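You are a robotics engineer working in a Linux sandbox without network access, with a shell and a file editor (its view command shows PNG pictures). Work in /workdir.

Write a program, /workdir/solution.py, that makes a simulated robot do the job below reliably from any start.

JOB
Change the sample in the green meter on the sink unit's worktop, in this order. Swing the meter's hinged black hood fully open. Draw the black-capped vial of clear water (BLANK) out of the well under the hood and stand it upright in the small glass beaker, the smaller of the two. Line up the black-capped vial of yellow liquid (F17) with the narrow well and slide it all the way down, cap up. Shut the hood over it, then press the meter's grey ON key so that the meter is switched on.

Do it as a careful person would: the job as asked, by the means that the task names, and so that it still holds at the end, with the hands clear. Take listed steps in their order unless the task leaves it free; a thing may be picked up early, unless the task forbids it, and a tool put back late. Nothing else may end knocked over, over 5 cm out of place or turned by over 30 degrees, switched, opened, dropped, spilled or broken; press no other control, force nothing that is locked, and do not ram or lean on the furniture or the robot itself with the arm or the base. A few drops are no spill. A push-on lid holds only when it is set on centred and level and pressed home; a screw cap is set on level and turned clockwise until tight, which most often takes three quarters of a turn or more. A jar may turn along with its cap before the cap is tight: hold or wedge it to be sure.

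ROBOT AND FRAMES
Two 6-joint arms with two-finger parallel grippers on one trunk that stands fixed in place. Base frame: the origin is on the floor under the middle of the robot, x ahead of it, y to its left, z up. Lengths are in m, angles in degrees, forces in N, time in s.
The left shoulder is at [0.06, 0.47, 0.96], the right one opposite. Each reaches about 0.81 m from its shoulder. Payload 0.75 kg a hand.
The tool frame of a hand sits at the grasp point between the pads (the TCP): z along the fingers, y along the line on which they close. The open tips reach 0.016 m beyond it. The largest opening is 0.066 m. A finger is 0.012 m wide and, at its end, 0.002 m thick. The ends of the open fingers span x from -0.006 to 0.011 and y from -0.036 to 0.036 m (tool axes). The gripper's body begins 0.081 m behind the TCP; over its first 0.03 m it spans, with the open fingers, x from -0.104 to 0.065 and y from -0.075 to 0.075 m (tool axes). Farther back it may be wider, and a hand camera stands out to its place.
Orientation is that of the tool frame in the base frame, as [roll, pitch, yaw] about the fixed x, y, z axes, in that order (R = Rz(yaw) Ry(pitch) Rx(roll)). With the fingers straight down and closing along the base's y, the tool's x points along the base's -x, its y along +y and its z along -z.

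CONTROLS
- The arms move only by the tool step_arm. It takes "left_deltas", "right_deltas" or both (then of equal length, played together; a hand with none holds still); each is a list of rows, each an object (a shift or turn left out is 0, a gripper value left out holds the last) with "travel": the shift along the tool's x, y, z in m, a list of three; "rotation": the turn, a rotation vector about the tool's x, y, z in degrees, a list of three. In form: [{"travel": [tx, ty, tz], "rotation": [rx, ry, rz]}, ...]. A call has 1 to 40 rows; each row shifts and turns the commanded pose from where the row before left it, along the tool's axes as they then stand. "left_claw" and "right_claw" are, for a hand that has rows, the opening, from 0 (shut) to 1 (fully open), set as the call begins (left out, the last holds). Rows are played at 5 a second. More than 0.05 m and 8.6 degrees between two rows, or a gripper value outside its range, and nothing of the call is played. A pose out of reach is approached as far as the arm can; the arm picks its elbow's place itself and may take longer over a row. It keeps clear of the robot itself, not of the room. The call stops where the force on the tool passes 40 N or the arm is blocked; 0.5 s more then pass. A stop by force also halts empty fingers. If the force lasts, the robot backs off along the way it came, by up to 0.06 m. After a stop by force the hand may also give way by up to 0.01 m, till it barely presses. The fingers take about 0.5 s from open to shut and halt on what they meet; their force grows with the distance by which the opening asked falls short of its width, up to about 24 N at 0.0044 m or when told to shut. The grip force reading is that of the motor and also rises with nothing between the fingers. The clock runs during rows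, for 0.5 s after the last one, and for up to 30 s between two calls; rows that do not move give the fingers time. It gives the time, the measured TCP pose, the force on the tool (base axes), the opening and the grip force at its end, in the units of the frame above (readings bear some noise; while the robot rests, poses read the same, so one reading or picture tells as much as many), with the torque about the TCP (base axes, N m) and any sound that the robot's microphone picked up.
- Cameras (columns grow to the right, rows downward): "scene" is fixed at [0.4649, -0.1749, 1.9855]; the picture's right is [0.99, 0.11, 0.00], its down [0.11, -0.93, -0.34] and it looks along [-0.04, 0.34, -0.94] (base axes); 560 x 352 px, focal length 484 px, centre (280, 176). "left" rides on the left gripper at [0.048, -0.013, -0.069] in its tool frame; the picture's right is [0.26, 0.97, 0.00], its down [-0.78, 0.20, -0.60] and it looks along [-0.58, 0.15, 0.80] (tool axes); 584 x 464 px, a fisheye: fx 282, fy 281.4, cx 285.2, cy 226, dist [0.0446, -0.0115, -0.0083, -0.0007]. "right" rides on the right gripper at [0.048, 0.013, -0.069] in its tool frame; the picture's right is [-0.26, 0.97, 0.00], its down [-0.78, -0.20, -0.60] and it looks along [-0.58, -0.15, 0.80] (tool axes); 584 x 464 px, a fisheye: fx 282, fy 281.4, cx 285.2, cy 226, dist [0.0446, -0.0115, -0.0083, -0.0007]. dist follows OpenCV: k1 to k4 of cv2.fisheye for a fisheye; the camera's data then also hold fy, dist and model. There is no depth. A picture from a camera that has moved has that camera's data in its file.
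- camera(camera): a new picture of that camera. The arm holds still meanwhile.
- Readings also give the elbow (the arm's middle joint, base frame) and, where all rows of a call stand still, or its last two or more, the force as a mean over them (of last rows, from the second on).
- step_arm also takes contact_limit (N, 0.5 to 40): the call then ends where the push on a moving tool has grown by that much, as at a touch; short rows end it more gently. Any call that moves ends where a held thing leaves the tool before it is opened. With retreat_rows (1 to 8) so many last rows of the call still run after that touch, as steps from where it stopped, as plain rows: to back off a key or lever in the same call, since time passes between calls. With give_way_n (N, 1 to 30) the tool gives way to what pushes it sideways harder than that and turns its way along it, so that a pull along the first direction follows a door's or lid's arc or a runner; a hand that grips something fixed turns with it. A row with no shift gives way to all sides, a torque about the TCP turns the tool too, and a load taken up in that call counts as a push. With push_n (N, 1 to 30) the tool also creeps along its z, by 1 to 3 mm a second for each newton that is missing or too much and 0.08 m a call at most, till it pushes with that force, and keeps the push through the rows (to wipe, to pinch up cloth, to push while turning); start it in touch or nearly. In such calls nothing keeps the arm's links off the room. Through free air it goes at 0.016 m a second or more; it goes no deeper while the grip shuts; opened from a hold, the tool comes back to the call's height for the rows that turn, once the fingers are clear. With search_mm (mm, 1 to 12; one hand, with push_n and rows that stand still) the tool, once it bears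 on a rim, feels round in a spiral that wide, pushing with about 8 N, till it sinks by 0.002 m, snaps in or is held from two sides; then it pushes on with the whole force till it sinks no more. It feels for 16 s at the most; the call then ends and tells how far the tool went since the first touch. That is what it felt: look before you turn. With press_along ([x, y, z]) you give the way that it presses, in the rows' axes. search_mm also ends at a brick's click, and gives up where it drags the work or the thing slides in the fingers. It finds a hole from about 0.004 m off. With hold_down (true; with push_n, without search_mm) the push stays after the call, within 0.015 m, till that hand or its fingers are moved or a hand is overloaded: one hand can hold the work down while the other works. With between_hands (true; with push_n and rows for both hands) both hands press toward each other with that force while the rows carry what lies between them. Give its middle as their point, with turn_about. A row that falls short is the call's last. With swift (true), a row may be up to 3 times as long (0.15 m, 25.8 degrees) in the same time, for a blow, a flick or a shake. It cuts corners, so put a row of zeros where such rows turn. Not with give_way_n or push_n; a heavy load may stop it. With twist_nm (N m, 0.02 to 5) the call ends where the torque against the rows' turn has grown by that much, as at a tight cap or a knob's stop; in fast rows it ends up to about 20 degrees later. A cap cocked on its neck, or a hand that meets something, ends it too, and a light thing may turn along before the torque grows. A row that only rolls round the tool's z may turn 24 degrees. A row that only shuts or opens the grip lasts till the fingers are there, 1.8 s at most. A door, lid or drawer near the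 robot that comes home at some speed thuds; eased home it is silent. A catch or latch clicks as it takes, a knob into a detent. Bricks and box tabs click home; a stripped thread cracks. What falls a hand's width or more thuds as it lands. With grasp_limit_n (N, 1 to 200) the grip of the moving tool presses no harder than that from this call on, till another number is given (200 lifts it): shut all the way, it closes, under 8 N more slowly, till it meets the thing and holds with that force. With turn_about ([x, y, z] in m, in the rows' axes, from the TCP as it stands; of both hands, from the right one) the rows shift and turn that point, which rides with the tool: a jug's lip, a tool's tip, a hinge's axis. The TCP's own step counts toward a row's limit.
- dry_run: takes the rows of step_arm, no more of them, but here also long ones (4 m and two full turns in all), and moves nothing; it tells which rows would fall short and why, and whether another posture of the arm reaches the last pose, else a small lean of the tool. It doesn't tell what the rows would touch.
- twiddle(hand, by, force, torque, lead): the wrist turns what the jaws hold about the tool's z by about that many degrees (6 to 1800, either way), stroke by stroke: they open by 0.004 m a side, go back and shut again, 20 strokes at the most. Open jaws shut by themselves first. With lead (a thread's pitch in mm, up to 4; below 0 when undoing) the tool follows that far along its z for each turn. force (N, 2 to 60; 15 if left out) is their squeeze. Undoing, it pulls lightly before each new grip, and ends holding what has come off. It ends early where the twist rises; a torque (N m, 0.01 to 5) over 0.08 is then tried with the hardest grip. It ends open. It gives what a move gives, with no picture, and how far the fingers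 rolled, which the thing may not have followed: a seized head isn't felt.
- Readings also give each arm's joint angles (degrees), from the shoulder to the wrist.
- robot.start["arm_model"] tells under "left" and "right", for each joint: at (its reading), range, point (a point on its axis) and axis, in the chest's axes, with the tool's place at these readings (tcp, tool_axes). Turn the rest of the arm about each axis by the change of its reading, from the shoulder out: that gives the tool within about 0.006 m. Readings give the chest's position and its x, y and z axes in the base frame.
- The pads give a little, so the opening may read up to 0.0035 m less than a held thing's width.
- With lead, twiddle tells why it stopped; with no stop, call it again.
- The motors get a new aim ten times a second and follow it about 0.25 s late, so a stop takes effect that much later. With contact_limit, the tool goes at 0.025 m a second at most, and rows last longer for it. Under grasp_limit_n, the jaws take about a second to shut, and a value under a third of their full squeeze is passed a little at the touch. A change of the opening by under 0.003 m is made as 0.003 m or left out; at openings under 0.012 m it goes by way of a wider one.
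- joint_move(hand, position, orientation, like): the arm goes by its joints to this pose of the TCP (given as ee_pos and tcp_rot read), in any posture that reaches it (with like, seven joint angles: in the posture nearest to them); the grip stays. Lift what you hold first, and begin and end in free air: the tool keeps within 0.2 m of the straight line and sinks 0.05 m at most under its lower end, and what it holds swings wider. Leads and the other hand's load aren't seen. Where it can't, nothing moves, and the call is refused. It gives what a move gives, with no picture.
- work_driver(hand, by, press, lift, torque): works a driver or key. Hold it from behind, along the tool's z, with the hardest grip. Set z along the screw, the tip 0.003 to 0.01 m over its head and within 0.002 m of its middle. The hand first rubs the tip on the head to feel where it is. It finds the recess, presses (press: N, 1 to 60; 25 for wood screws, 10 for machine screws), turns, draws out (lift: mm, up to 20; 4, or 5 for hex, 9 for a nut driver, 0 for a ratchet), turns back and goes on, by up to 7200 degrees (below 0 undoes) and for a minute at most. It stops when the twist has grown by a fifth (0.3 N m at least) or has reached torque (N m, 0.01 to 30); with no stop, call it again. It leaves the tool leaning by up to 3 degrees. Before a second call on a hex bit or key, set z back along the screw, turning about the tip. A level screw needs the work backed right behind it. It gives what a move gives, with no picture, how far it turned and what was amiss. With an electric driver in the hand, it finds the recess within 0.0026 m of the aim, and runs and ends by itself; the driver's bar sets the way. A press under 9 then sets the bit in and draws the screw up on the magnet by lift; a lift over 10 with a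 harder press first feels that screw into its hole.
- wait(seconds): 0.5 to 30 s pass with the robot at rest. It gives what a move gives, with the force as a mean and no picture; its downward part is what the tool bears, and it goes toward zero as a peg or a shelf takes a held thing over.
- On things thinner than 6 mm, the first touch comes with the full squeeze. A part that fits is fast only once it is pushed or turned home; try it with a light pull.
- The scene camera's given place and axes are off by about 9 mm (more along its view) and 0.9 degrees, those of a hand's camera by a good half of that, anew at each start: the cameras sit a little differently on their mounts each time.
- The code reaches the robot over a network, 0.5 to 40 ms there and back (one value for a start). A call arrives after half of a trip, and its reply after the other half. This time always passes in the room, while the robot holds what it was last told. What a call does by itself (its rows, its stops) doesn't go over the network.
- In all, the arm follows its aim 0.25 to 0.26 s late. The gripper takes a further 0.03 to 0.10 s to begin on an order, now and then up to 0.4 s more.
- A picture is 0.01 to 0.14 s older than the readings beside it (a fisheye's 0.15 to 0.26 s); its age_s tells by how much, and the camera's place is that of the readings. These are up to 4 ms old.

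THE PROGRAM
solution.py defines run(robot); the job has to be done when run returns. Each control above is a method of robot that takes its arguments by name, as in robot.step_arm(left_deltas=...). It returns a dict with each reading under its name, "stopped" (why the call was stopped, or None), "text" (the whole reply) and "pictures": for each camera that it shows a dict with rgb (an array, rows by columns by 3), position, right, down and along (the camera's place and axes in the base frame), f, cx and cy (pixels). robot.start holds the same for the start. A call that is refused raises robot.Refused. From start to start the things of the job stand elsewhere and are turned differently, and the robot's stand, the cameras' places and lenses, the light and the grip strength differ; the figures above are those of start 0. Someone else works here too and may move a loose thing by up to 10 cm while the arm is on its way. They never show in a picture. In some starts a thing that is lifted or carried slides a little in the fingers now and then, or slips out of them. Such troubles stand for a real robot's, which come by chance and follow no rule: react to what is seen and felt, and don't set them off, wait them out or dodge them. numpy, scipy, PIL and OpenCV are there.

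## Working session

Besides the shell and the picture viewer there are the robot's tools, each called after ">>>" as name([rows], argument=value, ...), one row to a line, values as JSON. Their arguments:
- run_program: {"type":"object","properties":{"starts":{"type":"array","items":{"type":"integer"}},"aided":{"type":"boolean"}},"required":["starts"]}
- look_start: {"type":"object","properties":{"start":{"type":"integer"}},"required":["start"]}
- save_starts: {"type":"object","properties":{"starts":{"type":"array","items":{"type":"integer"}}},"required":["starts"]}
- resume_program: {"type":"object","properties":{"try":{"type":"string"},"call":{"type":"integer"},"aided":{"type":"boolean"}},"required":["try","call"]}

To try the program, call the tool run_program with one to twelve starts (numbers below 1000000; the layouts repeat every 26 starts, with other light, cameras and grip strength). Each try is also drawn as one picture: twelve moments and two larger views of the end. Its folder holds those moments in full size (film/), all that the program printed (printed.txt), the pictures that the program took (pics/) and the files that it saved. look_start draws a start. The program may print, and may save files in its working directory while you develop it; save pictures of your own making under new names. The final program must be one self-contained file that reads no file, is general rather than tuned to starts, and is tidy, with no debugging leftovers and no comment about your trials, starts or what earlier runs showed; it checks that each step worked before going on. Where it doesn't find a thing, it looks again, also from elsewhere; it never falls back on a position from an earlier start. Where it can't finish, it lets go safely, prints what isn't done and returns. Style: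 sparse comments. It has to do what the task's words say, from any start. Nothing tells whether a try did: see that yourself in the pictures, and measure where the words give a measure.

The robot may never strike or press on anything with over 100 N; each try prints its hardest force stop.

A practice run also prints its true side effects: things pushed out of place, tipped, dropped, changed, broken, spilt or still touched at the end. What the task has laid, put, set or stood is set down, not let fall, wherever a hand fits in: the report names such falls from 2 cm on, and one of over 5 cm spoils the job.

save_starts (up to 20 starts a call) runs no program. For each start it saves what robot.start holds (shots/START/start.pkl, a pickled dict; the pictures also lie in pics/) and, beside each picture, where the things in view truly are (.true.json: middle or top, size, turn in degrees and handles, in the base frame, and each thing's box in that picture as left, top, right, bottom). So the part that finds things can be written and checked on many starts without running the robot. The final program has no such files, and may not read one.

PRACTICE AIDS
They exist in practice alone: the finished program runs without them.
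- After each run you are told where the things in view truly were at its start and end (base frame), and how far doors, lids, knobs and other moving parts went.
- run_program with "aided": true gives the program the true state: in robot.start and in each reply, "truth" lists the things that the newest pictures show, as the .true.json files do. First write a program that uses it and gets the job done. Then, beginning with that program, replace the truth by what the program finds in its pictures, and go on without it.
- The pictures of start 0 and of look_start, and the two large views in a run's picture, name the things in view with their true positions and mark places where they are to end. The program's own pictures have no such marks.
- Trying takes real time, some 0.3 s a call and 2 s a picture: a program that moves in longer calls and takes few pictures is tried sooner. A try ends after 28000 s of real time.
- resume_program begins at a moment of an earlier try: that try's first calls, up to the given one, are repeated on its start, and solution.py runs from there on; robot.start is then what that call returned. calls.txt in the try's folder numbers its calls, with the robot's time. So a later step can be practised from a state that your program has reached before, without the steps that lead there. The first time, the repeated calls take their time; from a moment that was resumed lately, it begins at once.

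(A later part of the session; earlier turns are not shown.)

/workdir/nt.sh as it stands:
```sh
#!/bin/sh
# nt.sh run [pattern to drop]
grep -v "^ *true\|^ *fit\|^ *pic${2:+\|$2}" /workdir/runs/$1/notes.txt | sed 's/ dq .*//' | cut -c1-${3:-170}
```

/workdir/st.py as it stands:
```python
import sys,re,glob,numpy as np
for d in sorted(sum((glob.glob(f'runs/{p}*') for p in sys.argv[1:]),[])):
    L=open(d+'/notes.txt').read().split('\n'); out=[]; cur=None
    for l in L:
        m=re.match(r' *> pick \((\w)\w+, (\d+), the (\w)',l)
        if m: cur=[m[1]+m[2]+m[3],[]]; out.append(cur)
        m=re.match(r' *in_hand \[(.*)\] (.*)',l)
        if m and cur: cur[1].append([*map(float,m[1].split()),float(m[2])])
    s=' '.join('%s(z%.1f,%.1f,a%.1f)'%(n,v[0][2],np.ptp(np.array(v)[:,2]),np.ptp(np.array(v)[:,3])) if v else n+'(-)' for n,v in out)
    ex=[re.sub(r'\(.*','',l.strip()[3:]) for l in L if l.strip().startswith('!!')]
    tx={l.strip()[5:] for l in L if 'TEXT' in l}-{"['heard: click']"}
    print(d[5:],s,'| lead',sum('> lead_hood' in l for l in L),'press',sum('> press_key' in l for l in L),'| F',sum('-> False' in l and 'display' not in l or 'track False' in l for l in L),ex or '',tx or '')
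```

```bash
cd /workdir; python st.py 032; ./nt.sh 032_start253575 "track True\|see \|see_m" 150 | sed -n '/put (right, the BLANK/,/bring (the F17/p'; ./nt.sh 032_start514130 "zzz" 150 | sed -n '/swing_hood (0/,/switch_on/p'
```

```text
032_start166195 l45B(z69.7,0.2,a1.9) l55F(z69.8,0.9,a0.7) | lead 2 press 1 | F 4 ['put Again'] 
032_start253575 l30B(z68.1,0.1,a0.5) r30B(z68.0,0.2,a0.6) l35F(z69.0,1.9,a9.0) | lead 2 press 1 | F 3 ['put Again'] 
032_start322364 l30B(z68.1,0.1,a0.2) r50B(z68.6,0.3,a0.6) l45F(z70.0,0.1,a0.2) | lead 2 press 1 | F 4  
032_start324117 l30B(z70.6,0.8,a0.5) l30F(z67.5,1.1,a0.6) | lead 2 press 1 | F 4  
032_start441101 l35B(z67.3,0.5,a0.9) r35B(z66.1,0.2,a0.4) l50F(z68.8,0.2,a2.2) | lead 2 press 1 | F 8  {"['heard: thud']"}
032_start514130 l45B(z68.2,0.1,a0.2) r40B(z66.0,1.4,a2.8) r45F(z69.2,0.2,a0.4) l45F(z69.4,0.2,a1.9) | lead 2 press 1 | F 6  
032_start60777 l35B(z70.8,0.2,a0.7) r35B(z67.1,0.4,a1.1) l35F(z69.1,0.2,a0.4) | lead 2 press 1 | F 6  
032_start648084 l40B(z68.6,0.5,a0.8) l40F(z68.1,0.1,a0.2) | lead 2 press 1 | F 2  
032_start685386 l30B(z70.5,0.3,a0.3) l40F(z69.9,0.1,a0.7) | lead 2 press 1 | F 1  
032_start731011 l40B(z68.3,0.4,a0.8) r30B(z68.5,0.5,a1.3) r35F(z68.9,0.1,a0.2) l35F(z69.1,0.1,a0.4) | lead 2 press 1 | F 12  {"['heard: thud']"}
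032_start805406 l30B(z67.6,0.6,a0.8) l35F(z68.0,0.2,a0.8) | lead 2 press 1 | F 4  
032_start932812 l35B(z70.2,0.3,a0.7) l45F(z68.5,0.2,a0.8) | lead 2 press 1 | F 4  
  > put (right, the BLANK vial, (beaker, None))  #75
    in_hand [ 1.7  0.3 68. ] 29.2
    mv r 8 [ 274.1 -123.9 1075.6] miss [ 0.4  -0.1  -2.15  0.37 -0.    0.01] F [6.3, 12.9, 4.8] op 0.0255 
    in_hand [ 1.9  0.3 67.8] 29.8
    confirm -> True small beaker worktop [ 317.2 -164.9  912.3]
    mv r 4 [ 319.5 -161.8 1075.7] miss [ 0.25 -0.6  -0.09  0.06  0.06  0.25] F [8.4, 11.7, 2.8] op 0.0255 
    in_hand [ 1.9  0.2 67.9] 29.4
    confirm -> True small beaker worktop [ 318.7 -164.7  909.7]
    mv r 3 [ 321.  -161.5 1064.1] miss [-0.88  0.08  1.64 -0.09 -0.12  0.26] F [0.8, -0.8, 7.2] op 0.0255 
    in_hand [ 1.9  0.3 67.8] 29.4
    confirm -> True small beaker worktop [ 319.  -164.6  908.8]
    mv r 2 [ 321.3 -161.4 1061.1] miss [-0.75  0.31  0.35 -0.01  0.11 -0.16] F [0.0, -0.2, 5.4] op 0.0255 
    in_hand [ 1.9  0.3 67.8] 29.5
    confirm -> True small beaker worktop [ 319.1 -164.6  908.7]
    mv r 4 [ 321.5 -161.4 1051. ] miss [ 0.94 -0.41  0.65 -0.09 -0.14 -0.26] F [1.1, -0.8, 6.7] op 0.0255 
    in_hand [ 1.9  0.3 67.8] 29.5
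    mv r 8 [ 321.5 -161.4 1000.3] miss [-0.06 -0.33  0.03  0.14 -0.06  0.14] F [-1.3, 1.3, 6.6] op 0.0255 
    in_hand [ 1.9  0.3 67.8] 29.5
    mv r 3 [ 321.5 -161.4  994.3] miss [ 0.6  -0.16  0.2   0.16  0.13 -0.39] F [1.1, -0.2, 7.1] op 0.0255 
    in_hand [ 2.   0.3 67.8] 29.6
    grip (0.03,) 0.0303 0.0
    mv r 4 [ 321.5 -161.9 1011.8] miss [ 0.61 -0.01  0.5   0.02  0.06  0.07] F [0.5, 2.0, -9.0] op 0.0303 
    mv r 4 [ 314.6 -170.7 1033.6] miss [ 0.81 -0.53 -2.01 -0.2   0.24 -0.31] F [3.1, 0.9, -9.4] op 0.0303 
      confirm -> True BLANK vial worktop [ 323.5 -161.2  912.9]
        confirm -> True small beaker worktop [ 320.1 -164.3  912.1]
    whereabouts -> True BLANK vial beaker [ 323.5 -161.2  912.9]
> bring (the F17 vial, well)  #95
> swing_hood (0)  #158
  hood_plan -> (left, (-8, 50, 65))
  > view_meter (left) {'hood': True} #158
    mv l 5 [ 478.2  149.9 1094.8] miss [ 1.59 -0.65 -0.41  0.19  0.03  0.2 ] F [-0.9, 0.3, -8.7] op 0.0376 
      track True meter [521.72 101.66 912.87  -1.37] hood 100.1
    see_meter -> True
  hood_plan -> (left, (-8, 50, 65))
  > lead_hood (left, -0.06109, (-8, 50, 65))  #160
    grip (0.05,) 0.0496 0.1
    mv l 7 [ 634.5  100.4 1093. ] miss [-0.6  -1.5   1.33 -0.35 -0.18 -0.19] F [-18.7, 16.1, -4.1] op 0.0496 
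    track True meter [521.63 101.89 912.87  -1.36] hood 100.1
    mv l 4 [ 650.7  100.3 1070.2] miss [-0.36 -0.18  0.43 -0.16  0.03 -0.26] F [-19.6, 15.7, -2.1] op 0.0496 
    track True meter [521.75 101.85 912.8   -1.37] hood 100.1
    mv l 3 [ 657.8  100.1 1060.4] miss [ 0.03  1.21  1.24  0.31 -0.01 -0.02] F [-20.7, 16.6, -3.0] op 0.0496 
    mv l 1 [ 657.8  100.1 1060.4] miss [ 0.33 -0.1  -2.29  0.26  0.12  0.1 ] F [-18.0, 15.3, -2.9] op 0.0496 
    mv l 1 [ 657.8  100.1 1060.4] miss [-0.89 -1.2   0.89 -0.06  0.11 -0.23] F [21.4, -20.1, 0.0] op 0.0496 
    mv l 1 [ 657.8  100.1 1060.4] miss [-0.37  1.   -2.4   0.09  0.19  0.25] F [3.5, -5.3, 5.7] op 0.0496 
    mv l 1 [ 657.8  100.1 1060.4] miss [-0.39 -0.3  -0.51 -0.23  0.17 -0.09] F [-19.4, 16.6, -3.4] op 0.0496 
    grip (0, 6, 3) 0.036 7.2
    mv l 29 [ 525.   102.9 1021.3] miss [-0.01  0.83  2.01  0.18 -0.28 -0.35] F [15.3, -15.7, 2.4] op 0.0367 
    mv l 17 [ 521.3  102.9 1011.2] miss [-0.32  0.8   2.4  -0.15 -0.15  0.21] F [-1.8, 1.6, 7.2] op 0.0367 
    grip (0.05,) 0.0498 0.0
    mv l 3 [ 518.2  103.1 1027.2] miss [-0.67  0.44 -2.07 -0.09  0.43  0.2 ] F [0.3, 0.3, -8.5] op 0.0498 
    mv l 2 [ 502.6  106.  1038.3] miss [ 0.72 -0.14  0.31 -0.08 -0.05 -0.1 ] F [14.3, -15.6, 0.0] op 0.0498 
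  hood_plan -> (left, (-8, 50, 65))
  > view_meter (left) {'hood': True} #176
    mv l 6 [ 478.2  150.  1094.8] miss [ 0.92  0.51  0.65  0.28  0.01 -0.19] F [-16.5, 12.3, -10.3] op 0.0498 
      track True meter [522.56 101.52 912.99  -1.48] hood 0.6
    see_meter -> True
> switch_on ()  #178
```

```bash
cd /workdir && for r in 032_start253575 032_start166195; do ./nt.sh $r "track True\|see \|see_m\|confirm" 140 | sed -n '/put (left, the F17/,/swing_hood/p'; done; for d in runs/02[89]* runs/03*; do ./nt.sh ${d#runs/} | sed -n '/swing_hood (0/,/switch_on/p' | grep "track True" | tail -1 | sed 's/.*hood//'; done | tr '\n' ' '
```

```text
  > put (left, the F17 vial, (well, None))  #110
    mv l 9 [ 437.5  155.3 1056.7] miss [-0.73  0.78  0.36 -0.18  0.07 -0.04] F [12.7, -9.9, 4.0] op 0.0258 
    in_hand [ 2.5  0.1 69. ] 35.4
    mv l 3 [ 438.   155.5 1047.9] miss [ 0.74 -0.43  0.76 -0.05 -0.    0.08] F [0.4, -0.9, 6.4] op 0.0258 
    mv l 1 [ 438.   155.5 1047.9] miss [ 0.95  0.17  0.28  0.08 -0.09  0.1 ] F [11.7, -9.1, 3.2] op 0.0258 
    mv l 1 [ 438.   155.5 1047.9] miss [ 0.85  0.27  0.28  0.08 -0.09  0.1 ] F [9.7, -8.1, 1.6] op 0.0258 
    mv l 1 [ 438.   155.5 1047.9] miss [ 0.75  0.47  0.28  0.08 -0.09  0.1 ] F [8.8, -7.3, 0.3] op 0.0258 
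    mv l 1 [ 438.   155.5 1047.9] miss [ 0.06  0.88 -1.09  0.19  0.06  0.2 ] F [3.3, -0.6, 1.5] op 0.0258 
    mv l 1 [ 438.   155.5 1047.9] miss [-0.72 -0.47 -0.4  -0.11  0.08 -0.41] F [-1.4, -0.3, -1.8] op 0.0258 
    in_hand [ 2.5  0.1 69. ] 35.4
    mv l 2 [ 438.1  155.6 1046. ] miss [-0.29 -0.11  0.72 -0.1  -0.02 -0.15] F [3.4, -2.5, 2.8] op 0.0258 
    in_hand [ 2.5  0.1 69. ] 35.4
    mv l 4 [ 438.1  155.6 1036. ] miss [ 1.44 -1.04  2.21 -0.24  0.03  0.17] F [4.4, -3.5, 10.9] op 0.0258 
    in_hand [ 2.5  0.1 69. ] 36.2
    mv l 5 [ 438.1  155.6 1007. ] miss [ 5.13 -3.93 30.72 -3.   -3.66  0.02] F [7.8, -6.0, 29.5] op 0.0258 
    in_hand [ 1.5 -0.1 69.2] 43.0
    mv l 6 [ 438.1  155.6 1002.9] miss [ 5.21 -3.21 33.76 -3.11 -3.96  0.15] F [6.7, -5.3, 29.3] op 0.0258 
    in_hand [ 2.2 -0.1 68. ] 44.2
    mv l 4 [ 436.6  156.6 1052.6] miss [ 0.58  0.49 -1.06  0.2   0.24 -0.1 ] F [12.1, -7.9, 2.4] op 0.0255 
    !! put Again()
  > refresh ()  #128
  plan -> (left, 35, (well, None)) F17 vial in_hand [ 2.2 -0.1 68. ] 44.2
  > put (left, the F17 vial, (well, None))  #129
    mv l 2 [ 436.6  156.5 1055.6] miss [ 0.36  1.49 -1.23  0.38  0.23 -0.1 ] F [1.3, -0.8, -9.6] op 0.0255 
    in_hand [ 2.6 -0.1 67.3] 44.1
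    mv l 3 [ 436.9  156.3 1046. ] miss [ 0.34  0.14  0.01 -0.19  0.01 -0.06] F [2.6, -1.3, 6.9] op 0.0255 
    in_hand [ 2.6 -0.1 67.3] 44.2
    mv l 2 [ 436.9  156.4 1043.9] miss [ 0.23  0.17  1.91 -0.01 -0.06  0.04] F [10.8, -8.2, 1.1] op 0.0255 
    mv l 1 [ 436.9  156.4 1043.9] miss [-0.06 -0.42 -0.82 -0.25  0.12  0.02] F [0.1, -0.9, 5.8] op 0.0255 
    in_hand [ 1.6 -0.2 67.7] 42.7
    mv l 4 [ 436.2  156.8 1034.4] miss [-0.53 -0.29  0.11  0.09 -0.14 -0.31] F [-2.4, 2.0, 0.0] op 0.0255 
    in_hand [ 2.2 -0.1 67.5] 42.4
    mv l 5 [ 436.2  156.8 1005.1] miss [-0.49 -0.87  1.9  -0.28 -0.23 -0.35] F [0.8, -2.2, 7.3] op 0.0255 
    in_hand [ 2.2 -0.1 67.4] 42.5
    mv l 4 [436.2 156.8 999.1] miss [ 0.39  0.36  1.21 -0.13 -0.13  0.2 ] F [1.7, 0.2, 7.8] op 0.0255 
    in_hand [ 2.2 -0.1 67.5] 42.3
    grip (0.038,) 0.0384 0.1
    mv l 4 [ 436.2  157.5 1018. ] miss [ 0.19 -0.28  0.37 -0.14  0.01  0.21] F [1.6, 0.7, -8.0] op 0.0384 
    mv l 4 [ 423.9  167.8 1036.9] miss [ 0.74  0.03 -0.59  0.15 -0.14  0.11] F [12.2, -7.0, -0.6] op 0.0384 
      in_well -> True F17 vial lost [438.8 155.7 923.7]
    whereabouts -> True F17 vial well [438.8 155.7 923.7]
> swing_hood (0)  #147
  > put (left, the F17 vial, (well, None))  #75
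    mv l 9 [ 517.6   94.2 1055.2] miss [-0.89 -0.64  0.72  0.09 -0.29 -0.23] F [17.2, -12.7, 1.2] op 0.0258 
    in_hand [-5.2 -0.5 69.9] 55.4
    mv l 3 [ 517.    94.4 1046.7] miss [ 0.96 -0.57 -0.42  0.07  0.12 -0.19] F [2.4, -2.2, 6.2] op 0.0258 
    mv l 1 [ 517.    94.4 1046.7] miss [ 0.35  0.48  0.18 -0.18 -0.04  0.03] F [17.7, -11.3, 1.0] op 0.0258 
    in_hand [-5.2 -0.5 69.9] 55.4
    mv l 2 [ 517.    94.3 1044.7] miss [-0.97 -1.03 -0.   -0.15  0.11 -0.15] F [-11.1, 7.9, -0.4] op 0.0258 
    mv l 1 [ 517.    94.3 1044.7] miss [-0.18  0.42 -0.55  0.22 -0.01  0.03] F [2.6, -1.3, -0.8] op 0.0258 
    in_hand [-5.2 -0.5 69.9] 55.4
    mv l 4 [ 516.9   94.2 1034.7] miss [ 0.48 -0.08  4.75 -0.35 -0.17  0.01] F [0.6, -0.6, 8.2] op 0.0258 
    in_hand [-5.  -0.5 69.9] 55.5
    mv l 4 [ 516.9   94.2 1030.6] miss [ 1.62 -0.79  8.52 -1.11 -0.67  0.76] F [7.0, -4.3, 11.8] op 0.0255 
    in_hand [-2.7 -0.2 69. ] 56.0
    mv l 3 [ 518.7   92.6 1051.8] miss [ 0.07  0.36  0.14 -0.12 -0.07  0.15] F [-1.3, 1.3, -8.9] op 0.0255 
    !! put Again()
  > refresh ()  #88
  plan -> (left, 55, (well, None)) F17 vial in_hand [-2.7 -0.2 69. ] 56.0
  > put (left, the F17 vial, (well, None))  #89
    mv l 2 [ 518.7   92.6 1054.8] miss [-0.33 -0.25 -0.77 -0.24  0.06  0.04] F [-8.9, 5.0, -7.8] op 0.0255 
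    in_hand [-2.5 -0.1 69. ] 55.8
    mv l 3 [ 519.    92.5 1045.7] miss [ 0.54  0.29  0.03 -0.28  0.09  0.12] F [2.4, -2.6, 6.2] op 0.0255 
    in_hand [-2.5 -0.1 69. ] 55.8
    mv l 2 [ 519.    92.5 1043.7] miss [ 0.65  0.01 -0.28  0.16 -0.14 -0.03] F [-5.0, 4.5, 1.4] op 0.0255 
    in_hand [-2.5 -0.1 69. ] 55.8
    mv l 4 [ 518.9   92.6 1033.8] miss [ 0.95  0.26  2.18  0.02 -0.27  0.28] F [3.9, -3.3, 7.2] op 0.0255 
    in_hand [-3.  -0.2 69.1] 55.6
    mv l 5 [ 518.9   92.6 1004.9] miss [ 0.3   0.13  1.9   0.01 -0.25  0.01] F [4.3, -3.0, 6.0] op 0.0255 
    in_hand [-2.9 -0.2 69.1] 55.6
    mv l 4 [518.9  92.6 998.9] miss [ 0.5  -0.28  0.62  0.15 -0.06  0.04] F [3.4, -1.5, 5.2] op 0.0255 
    in_hand [-2.9 -0.2 69.1] 55.6
    grip (0.038,) 0.0375 0.1
    mv l 4 [ 517.    93.9 1017.2] miss [ 0.02 -0.13  2.17 -0.05 -0.18 -0.02] F [-1.2, -0.6, -7.8] op 0.0375 
    mv l 4 [ 503.1  110.4 1033.7] miss [-1.59  0.21 -0.55  0.23  0.14 -0.16] F [12.0, -9.3, -2.4] op 0.0375 
      in_well -> True F17 vial lost [523.2  86.1 922.6]
    whereabouts -> True F17 vial well [523.2  86.1 922.6]
> swing_hood (0)  #106
 0.1  -0.1  0.0  0.1  0.0  0.1  -0.0  0.2  -0.0  -0.0  0.1  -0.0  -0.3  0.1  -0.0  -0.0  0.2  0.0  0.0  -0.1  0.2  -0.1  0.2  0.0  0.0  0.1  0.1  -0.0  0.0  0.1  0.2  0.1  0.6  0.1  0.1  0.1  -0.0  0.2  0.0 
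```

```bash
cd /workdir && wc -l src/* solution.py && cat build.sh && cat src/f_job.py
```

```text
    83 src/a_geo.py
   192 src/b_pic.py
    89 src/c_model.py
   115 src/c_model2.py
   249 src/d_arm.py
   392 src/e_bench.py
   348 src/f_job.py
    91 src/z_dev.py
  1559 solution.py
  3118 total
#!/bin/sh
cd /workdir/src && cat [a-w]_*.py > ../solution.py; [ "$1" = final ] || cat z_dev.py >> ../solution.py; python -m py_compile ../solution.py
# ---------------------------------------------------------------- the job

HOLD = 0.069
CARRY = 0.085
RELAY_COST = 4
PINCH = np.array([0.004, 0.0, 0.0135])
TILTS = (30, 35, 25, 40, 45, 50, 55, 60)
SWIVELS = (0, -12, 12, -25, 25, -40, 40, -60, 60)
MOUTHS = {'well': METER_TOP - WELL[2], 'beaker': RIM_HEIGHT - BEAKER_FLOOR, 'worktop': 0.0}
RELEASE = {'well': 0.038, 'beaker': 0.03, 'worktop': 0.038}


def withdrawn(pose, by):
    return shifted(pose, -by * pose[:3, 2])


def first_of(options):
    return min(options, key=lambda option: option[0], default=(np.inf, None, None))


class Job(Bench):
    def __init__(self, robot):
        super().__init__(robot)
        self.times_wedged = 0

    # ------------------------------------------------------------ planning

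    def foot(self, goal):
        """Where a vial's foot comes to stand in the well, in the beaker or on a spot."""
        place, spot = goal
        return self.at(WELL) if place == 'well' else self.beaker.foot + BEAKER_FLOOR * UP if place == 'beaker' else spot

    def stance(self, arm, tilt, foot, vial):
        """The cost and the best heading of a hand that holds a vial standing at `foot`."""
        skip = [vial] + [self.beaker] * int(np.linalg.norm(foot - self.beaker.foot) < RIM_RADIUS)
        cloud, best = arm.cloud(0.042), (np.inf, None)
        for swivel in SWIVELS:
            heading = arm.heading(foot) + swivel
            low = hand_pose(foot + HOLD * UP, heading, tilt, GRIP)
            cost = (swivel / 40) ** 2 + (max(abs(heading) - 50, 0) / 20) ** 2
            if cost < best[0]:
                cost += max(arm.strain(shifted(low, (self.floor + CARRY - foot[2]) * UP)), arm.strain(low))
            if cost < best[0]:
                room = min(self.clearance(apply(T, cloud), skip) for T in (low, withdrawn(low, 0.05)))
                if room >= 0.005:
                    best = first_of([best, (cost + (max(0.02 - room, 0) / 0.008) ** 2, heading)])
        return best

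    def plan(self, vial, place):
        """The arm, tilt and goal of a vial's next move: its place, or a free spot where the grip is changed."""
        grips = {(arm, tilt): (max(tilt - 30, 0) / 12) ** 2 + 0.1 * (tilt < 30) + 0.5 * (arm is not self.active)
                 for arm in self.arms for tilt in TILTS}
        best = np.inf, None, None

        def cheapest(costs, foot, spent):
            choice = np.inf, None
            for grip in sorted(costs, key=costs.get):
                if costs[grip] < choice[0] and spent + costs[grip] < best[0]:
                    choice = first_of([choice, (costs[grip] + self.stance(*grip, foot, vial)[0], grip)])
            return choice

        def costs_at(foot):
            return {grip: cost + self.stance(*grip, foot, vial)[0] for grip, cost in grips.items()}
        if vial.place == 'hand':
            take = {(self.active, vial.tilt): 0}
            grips.update(take)
        else:
            take = costs_at(self.pose_of(vial)[:3, 3])
        target = self.foot((place, None))
        best, leave = (*cheapest(take, target, 0), (place, None)), costs_at(target)
        for step, enough in ((0.025, RELAY_COST), (0.01, 5 * RELAY_COST)):
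            for spot, crowding in self.free_spots(vial, step) if best[0] > enough else []:
                extra = RELAY_COST + crowding
                extra += cheapest(leave, spot, extra + min(take.values()))[0]
                cost, grip = cheapest(take, spot, extra)
                best = first_of([best, (cost + extra, grip, ('worktop', spot))])
        if not np.isfinite(best[0]):
            raise Trouble('%s cannot be brought to the %s' % (vial.name, place))
        return *best[1], best[2]

    # ------------------------------------------------------------ vials

    def pick(self, arm, tilt, vial):
        heading = self.stance(arm, tilt, self.pose_of(vial)[:3, 3], vial)[1]
        if heading is None:
            raise Again

        def grasp():
            return hand_pose(self.pose_of(vial)[:3, 3] + HOLD * UP, heading, tilt, GRIP)

        def check():
            pic = arm.look()
            if not (self.track(pic, arm) if vial.place == 'well' else self.confirm(pic, vial, vial.pose)):
                self.travel(arm, withdrawn(grasp(), 0.06))
                raise Again
        arm.grip(0.042)
        self.travel(arm, withdrawn(grasp(), 0.05))
        check()
        arm.go(withdrawn(grasp(), 0.022), 0.06)
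        check()
        arm.go(grasp(), 0.04, 0.0012)
        if vial.place != 'well':
            check()
        if not 0.021 < arm.grip(0, 20) < 0.029:
            arm.grip(0.042)
            arm.go(withdrawn(grasp(), 0.05), 0.06)
            raise Again
        vial.in_hand = inverse(arm.pose) @ frame(self.pose_of(vial)[:3, 3], turn(np.radians(heading) * UP))
        vial.in_hand[1, 3] = 0
        rise = self.floor + CARRY - self.pose_of(vial)[2, 3]
        vial.origin = vial.place, self.pose_of(vial)[:3, 3]
        vial.place, vial.seated, vial.tilt = 'hand', vial.in_hand, tilt
        arm.follow(arm.line(shifted(arm.pose, rise * UP), 0.05), free=False)
        self.look(arm)

    def put(self, arm, vial, goal):
        place = goal[0]
        heading = self.stance(arm, vial.tilt, self.foot(goal), vial)[1]
        if heading is None:
            raise Again
        axes, mouth = turn(np.radians(heading) * UP), MOUTHS[place]

        def over(height):
            foot = self.foot(goal) + axes @ [0.003 * (place == 'beaker'), 0, height]
            return frame(foot, axes) @ inverse(vial.in_hand)

        def check():
            pic = self.look(arm)
            if place == 'well' and not self.track(pic, arm):
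                self.view_meter(arm)
                raise Again
            if (place == 'beaker' and pic.shows(apply(self.beaker.pose, RIM.solid)).mean() > 0.35
                    and not self.confirm(pic, self.beaker, self.beaker.pose)):
                self.locate(arm, self.beaker)
                raise Again

        def lower(height, speed, within):
            """Straight down; tells whether the vial's foot has got that far."""
            for more in (0, 0.004):
                rise = over(height - more)[2, 3] - entry[2, 3]
                arm.follow(arm.line(shifted(entry, rise * UP), speed), free=False)
                self.look(arm)
                if vial.foot[2] - self.foot(goal)[2] - height < within:
                    return True
            return False
        if place == 'beaker':
            self.travel(arm, self.vantage(arm, over(mouth + 0.015), self.beaker.foot + RIM_HEIGHT * UP), 0.1)
            check()
        self.travel(arm, over(mouth + 0.015 if mouth else CARRY), 0.1)
        for height in (0.006, 0.004):
            check()
            arm.go(over(mouth + height), 0.04, 0.0008 if place == 'well' else 0.002)
        check()
        entry, bottom = over(mouth), -0.001
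        if place == 'beaker':
            # Fingertips that open deep in the beaker wedge themselves in it.
            tips, wall = edge_points(fingers(RELEASE[place]), 0.002), (self.beaker.pose, 0.03, RIM_HEIGHT, 0.02)
            while bottom < 0.009 and tube_distance(apply(over(bottom), tips), *wall) == 0:
                bottom += 0.001
            bottom += self.times_wedged * 0.003
        entered = not mouth or lower(mouth - 0.006, 0.02, 0.0035) and lower(bottom + 0.006, 0.04, 0.007)
        if not (entered and lower(bottom, 0.02, 0.004) and self.let_go(arm, vial, RELEASE[place])):
            arm.follow(arm.line(over(mouth + 0.012), 0.04), free=False)
            raise Again
        arm.go(withdrawn(arm.pose, 0.025), 0.06)
        self.whereabouts(arm.look(), vial)

    def let_go(self, arm, vial, width):
        """Opens the fingers and rises; if the vial comes along, goes back and holds it again."""
        low = arm.pose
        arm.grip(width)
        arm.go(withdrawn(shifted(low, 0.016 * UP), 0.002), 0.04)
        _, fit = fit_thing(arm.look(), [CAP], arm.pose @ vial.in_hand, (0.002,) * 3 + (0.04, 0.04, 0), (8, 4, 2))
        if fit.share < 0.5:
            vial.place = 'lost'
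            return True
        arm.follow(arm.line(low, 0.02), free=False)
        arm.grip(0, 20)
        self.times_wedged += 1
        return False

    def whereabouts(self, pic, vial):
        """Tells whether the picture shows where a vial that has left the hand stands."""
        near_well = np.linalg.norm((vial.foot - self.at(WELL))[:2]) < 0.03
        if near_well and self.vial_in('well') is None and self.in_well(pic, vial):
            vial.place = 'well'
            return True
        if self.confirm(pic, vial, vial.pose) or self.see(pic, vial, zone_about(vial.foot, 0.15)):
            self.in_beaker(pic, vial)
            return True
        return False

    def in_beaker(self, pic, vial):
        """Takes note of it if the picture shows the beaker's rim round a standing vial."""
        if self.see(pic, self.beaker, zone_about(vial.foot, 0.014)):
            vial.place = 'beaker'
        return vial.place == 'beaker'

    def recover(self, vial):
        arm = self.active
        self.robot.wait(seconds=2)
        arm.go(shifted(arm.pose, 0.03 * UP))
        arm.grip(0.066)
        last = np.r_[vial.foot[:2], self.floor + 0.04]
        for swivel, height in ((0, 0.14), (30, 0.18), (-30, 0.18)):
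            pic = self.view(arm, last, height, swivel)
            self.track(pic, arm)
            if self.whereabouts(pic, vial):
                return
        self.search(vial)

    def bring(self, vial, place):
        for _ in range(24):
            if vial.place == place:
                return
            with contextlib.suppress(Again):
                if vial.place == 'lost':
                    self.recover(vial)
                    continue
                if self.beaker.place == 'lost':
                    self.search(self.beaker)
                self.refresh()
                arm, tilt, goal = self.plan(vial, place)
                if vial.place == 'hand':
                    self.put(arm, vial, goal)
                    continue
                self.use(arm)
                if goal[0] == 'beaker':
                    self.locate(arm, self.beaker)
                if vial.place == 'well':
                    self.view_meter(arm)
                elif self.in_beaker(self.locate(arm, vial), vial) and place == 'beaker':
                    return
                taker, tilt, _ = self.plan(vial, place)
                if taker is arm:
                    self.pick(arm, tilt, vial)
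        raise Trouble('%s does not get into the %s' % (vial.name, place))

    # ------------------------------------------------------------ hood and key

    def hood_plan(self):
        best = (np.inf, None, None)
        for arm, swivel, shut, wide in itertools.product(self.arms, (0, -8, 8, -16, 16), (50, 40), range(45, 75, 5)):
            cost = (swivel / 8) ** 2 + (50 - shut) / 20 + ((wide - 48) / 14) ** 2 + 0.5 * (arm is not self.active)
            for angle in (HOOD_OPEN, 0, HOOD_OPEN / 2):
                if cost < best[0]:
                    cost += arm.strain(self.tab_pose(angle, swivel, shut, wide)) / 2
            best = first_of([best, (cost, arm, (swivel, shut, wide))])
        if best[1] is None:
            raise Trouble('the hood is out of reach')
        return best[1:]

    def tab_pose(self, angle, swivel, shut, wide):
        tilt = shut + (wide - shut) * angle / HOOD_OPEN
        return hand_pose(self.at(apply(hood_frame(angle), TAB)), np.degrees(self.belief.x[3]) + swivel, tilt, PINCH)

    def lead_hood(self, arm, end, grasp):
        """Pinches the hood's tab from its sides and leads it round the hinge."""
        start = self.belief.hood
        away = self.belief.meter[:3, :3] @ unit(np.array([-1, 0, 0.7 + 0.4 * start]))
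        arm.grip(0.05)
        for distance, speed in ((0.04, 0.15), (0.012, 0.05)):
            self.travel(arm, shifted(self.tab_pose(start, *grasp), distance * away), speed)
            if not self.track(arm.look(), arm):
                raise Again
        arm.go(self.tab_pose(start, *grasp), 0.04, 0.001)
        if arm.grip(0, 6, 3) > 0.03:
            path = [self.tab_pose(angle, *grasp) for angle in np.linspace(start, end, 4 + int(16 * abs(end - start)))]
            arm.follow(path[1:-2])
            arm.follow(arm.line(path[-1], 0.004), free=False)
            self.belief.hood = np.clip(end, 0, HOOD_OPEN)
        arm.grip(0.05)
        arm.go(withdrawn(shifted(arm.pose, 0.015 * UP), 0.003), 0.05)
        arm.go(withdrawn(arm.pose, 0.02))
        self.belief.loosen(0.003, 0.02)

    def swing_hood(self, goal):
        for attempt in range(7):
            with contextlib.suppress(Again):
                self.use(self.hood_plan()[0])
                self.view_meter(self.active, hood=True)
                if abs(self.belief.hood - goal) < np.radians((2 if goal else 1.2) + 0.4 * attempt):
                    return
                arm, grasp = self.hood_plan()
                if arm is self.active:
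                    self.lead_hood(arm, goal + np.radians(2.5 if goal else -3.5) * (1 + 0.2 * attempt), grasp)
        raise Trouble('the hood does not follow')

    def key_pose(self, arm, tilt, height):
        return hand_pose(self.at(ON_KEY) + height * UP, arm.heading(self.at(ON_KEY)), tilt, TIP)

    def press_key(self, arm, tilt, depth):
        arm.grip(0, 8)
        for height, speed in ((0.04, 0.15), (0.015, 0.06)):
            self.travel(arm, self.key_pose(arm, tilt, height), speed)
            if not self.track(arm.look(), arm):
                raise Again
        arm.go(self.key_pose(arm, tilt, 0.007), 0.05, 0.0015)
        arm.follow(arm.line(self.key_pose(arm, tilt, -depth), 0.02), free=False)
        arm.follow(arm.line(self.key_pose(arm, tilt, 0.03), 0.08), free=False)

    def switch_on(self):
        for attempt in range(6):
            cost, arm, tilt = first_of(
                (arm.strain(self.key_pose(arm, tilt, 0.04)) + tilt / 20 + (arm is not self.active), arm, tilt)
                for arm in self.arms for tilt in (10, 20, 30, 40, 50))
            if not np.isfinite(cost):
                raise Trouble('the ON key is out of reach')
            with contextlib.suppress(Again):
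                self.use(arm)
                if self.display_lit(self.view_meter(arm, -0.03, 0.12)):
                    return
                self.press_key(arm, tilt, 0.004 + 0.0007 * attempt)
        raise Trouble('the display stays dark')

    def finish(self):
        """Sets down what is still held and takes the hands away."""
        vial, arm = self.vial_in('hand'), self.active
        if vial:
            spots = sorted(self.free_spots(vial, 0.025),
                           key=lambda free: self.stance(arm, vial.tilt, free[0], vial)[0] + free[1])
            for goal in [vial.origin] + [('worktop', spot) for spot, _ in spots[:3]]:
                if vial.place == 'hand':
                    with contextlib.suppress(Trouble, Again, self.robot.Refused):
                        self.put(arm, vial, goal)
        elif arm:
            arm.grip(0.05)
        for arm in self.arms:
            with contextlib.suppress(Again, self.robot.Refused):
                self.park(arm)


def run(robot):
    job = Job(robot)
    steps = [('find the things', job.survey),
             ('open the hood', lambda: job.swing_hood(HOOD_OPEN)),
             ('stand the BLANK vial in the beaker', lambda: job.bring(job.blank, 'beaker')),
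             ('slide the F17 vial into the well', lambda: job.bring(job.sample, 'well')),
             ('shut the hood', lambda: job.swing_hood(0.0)),
             ('switch the meter on', job.switch_on)]
    for k, (_, step) in enumerate(steps):
        try:
            step()
        except Exception as trouble:
            print('Stopped: %s.' % (str(trouble) or 'the way is not clear'))
            print('Not done: %s.' % ', '.join(name for name, _ in steps[k:]))
            break
    job.finish()
```

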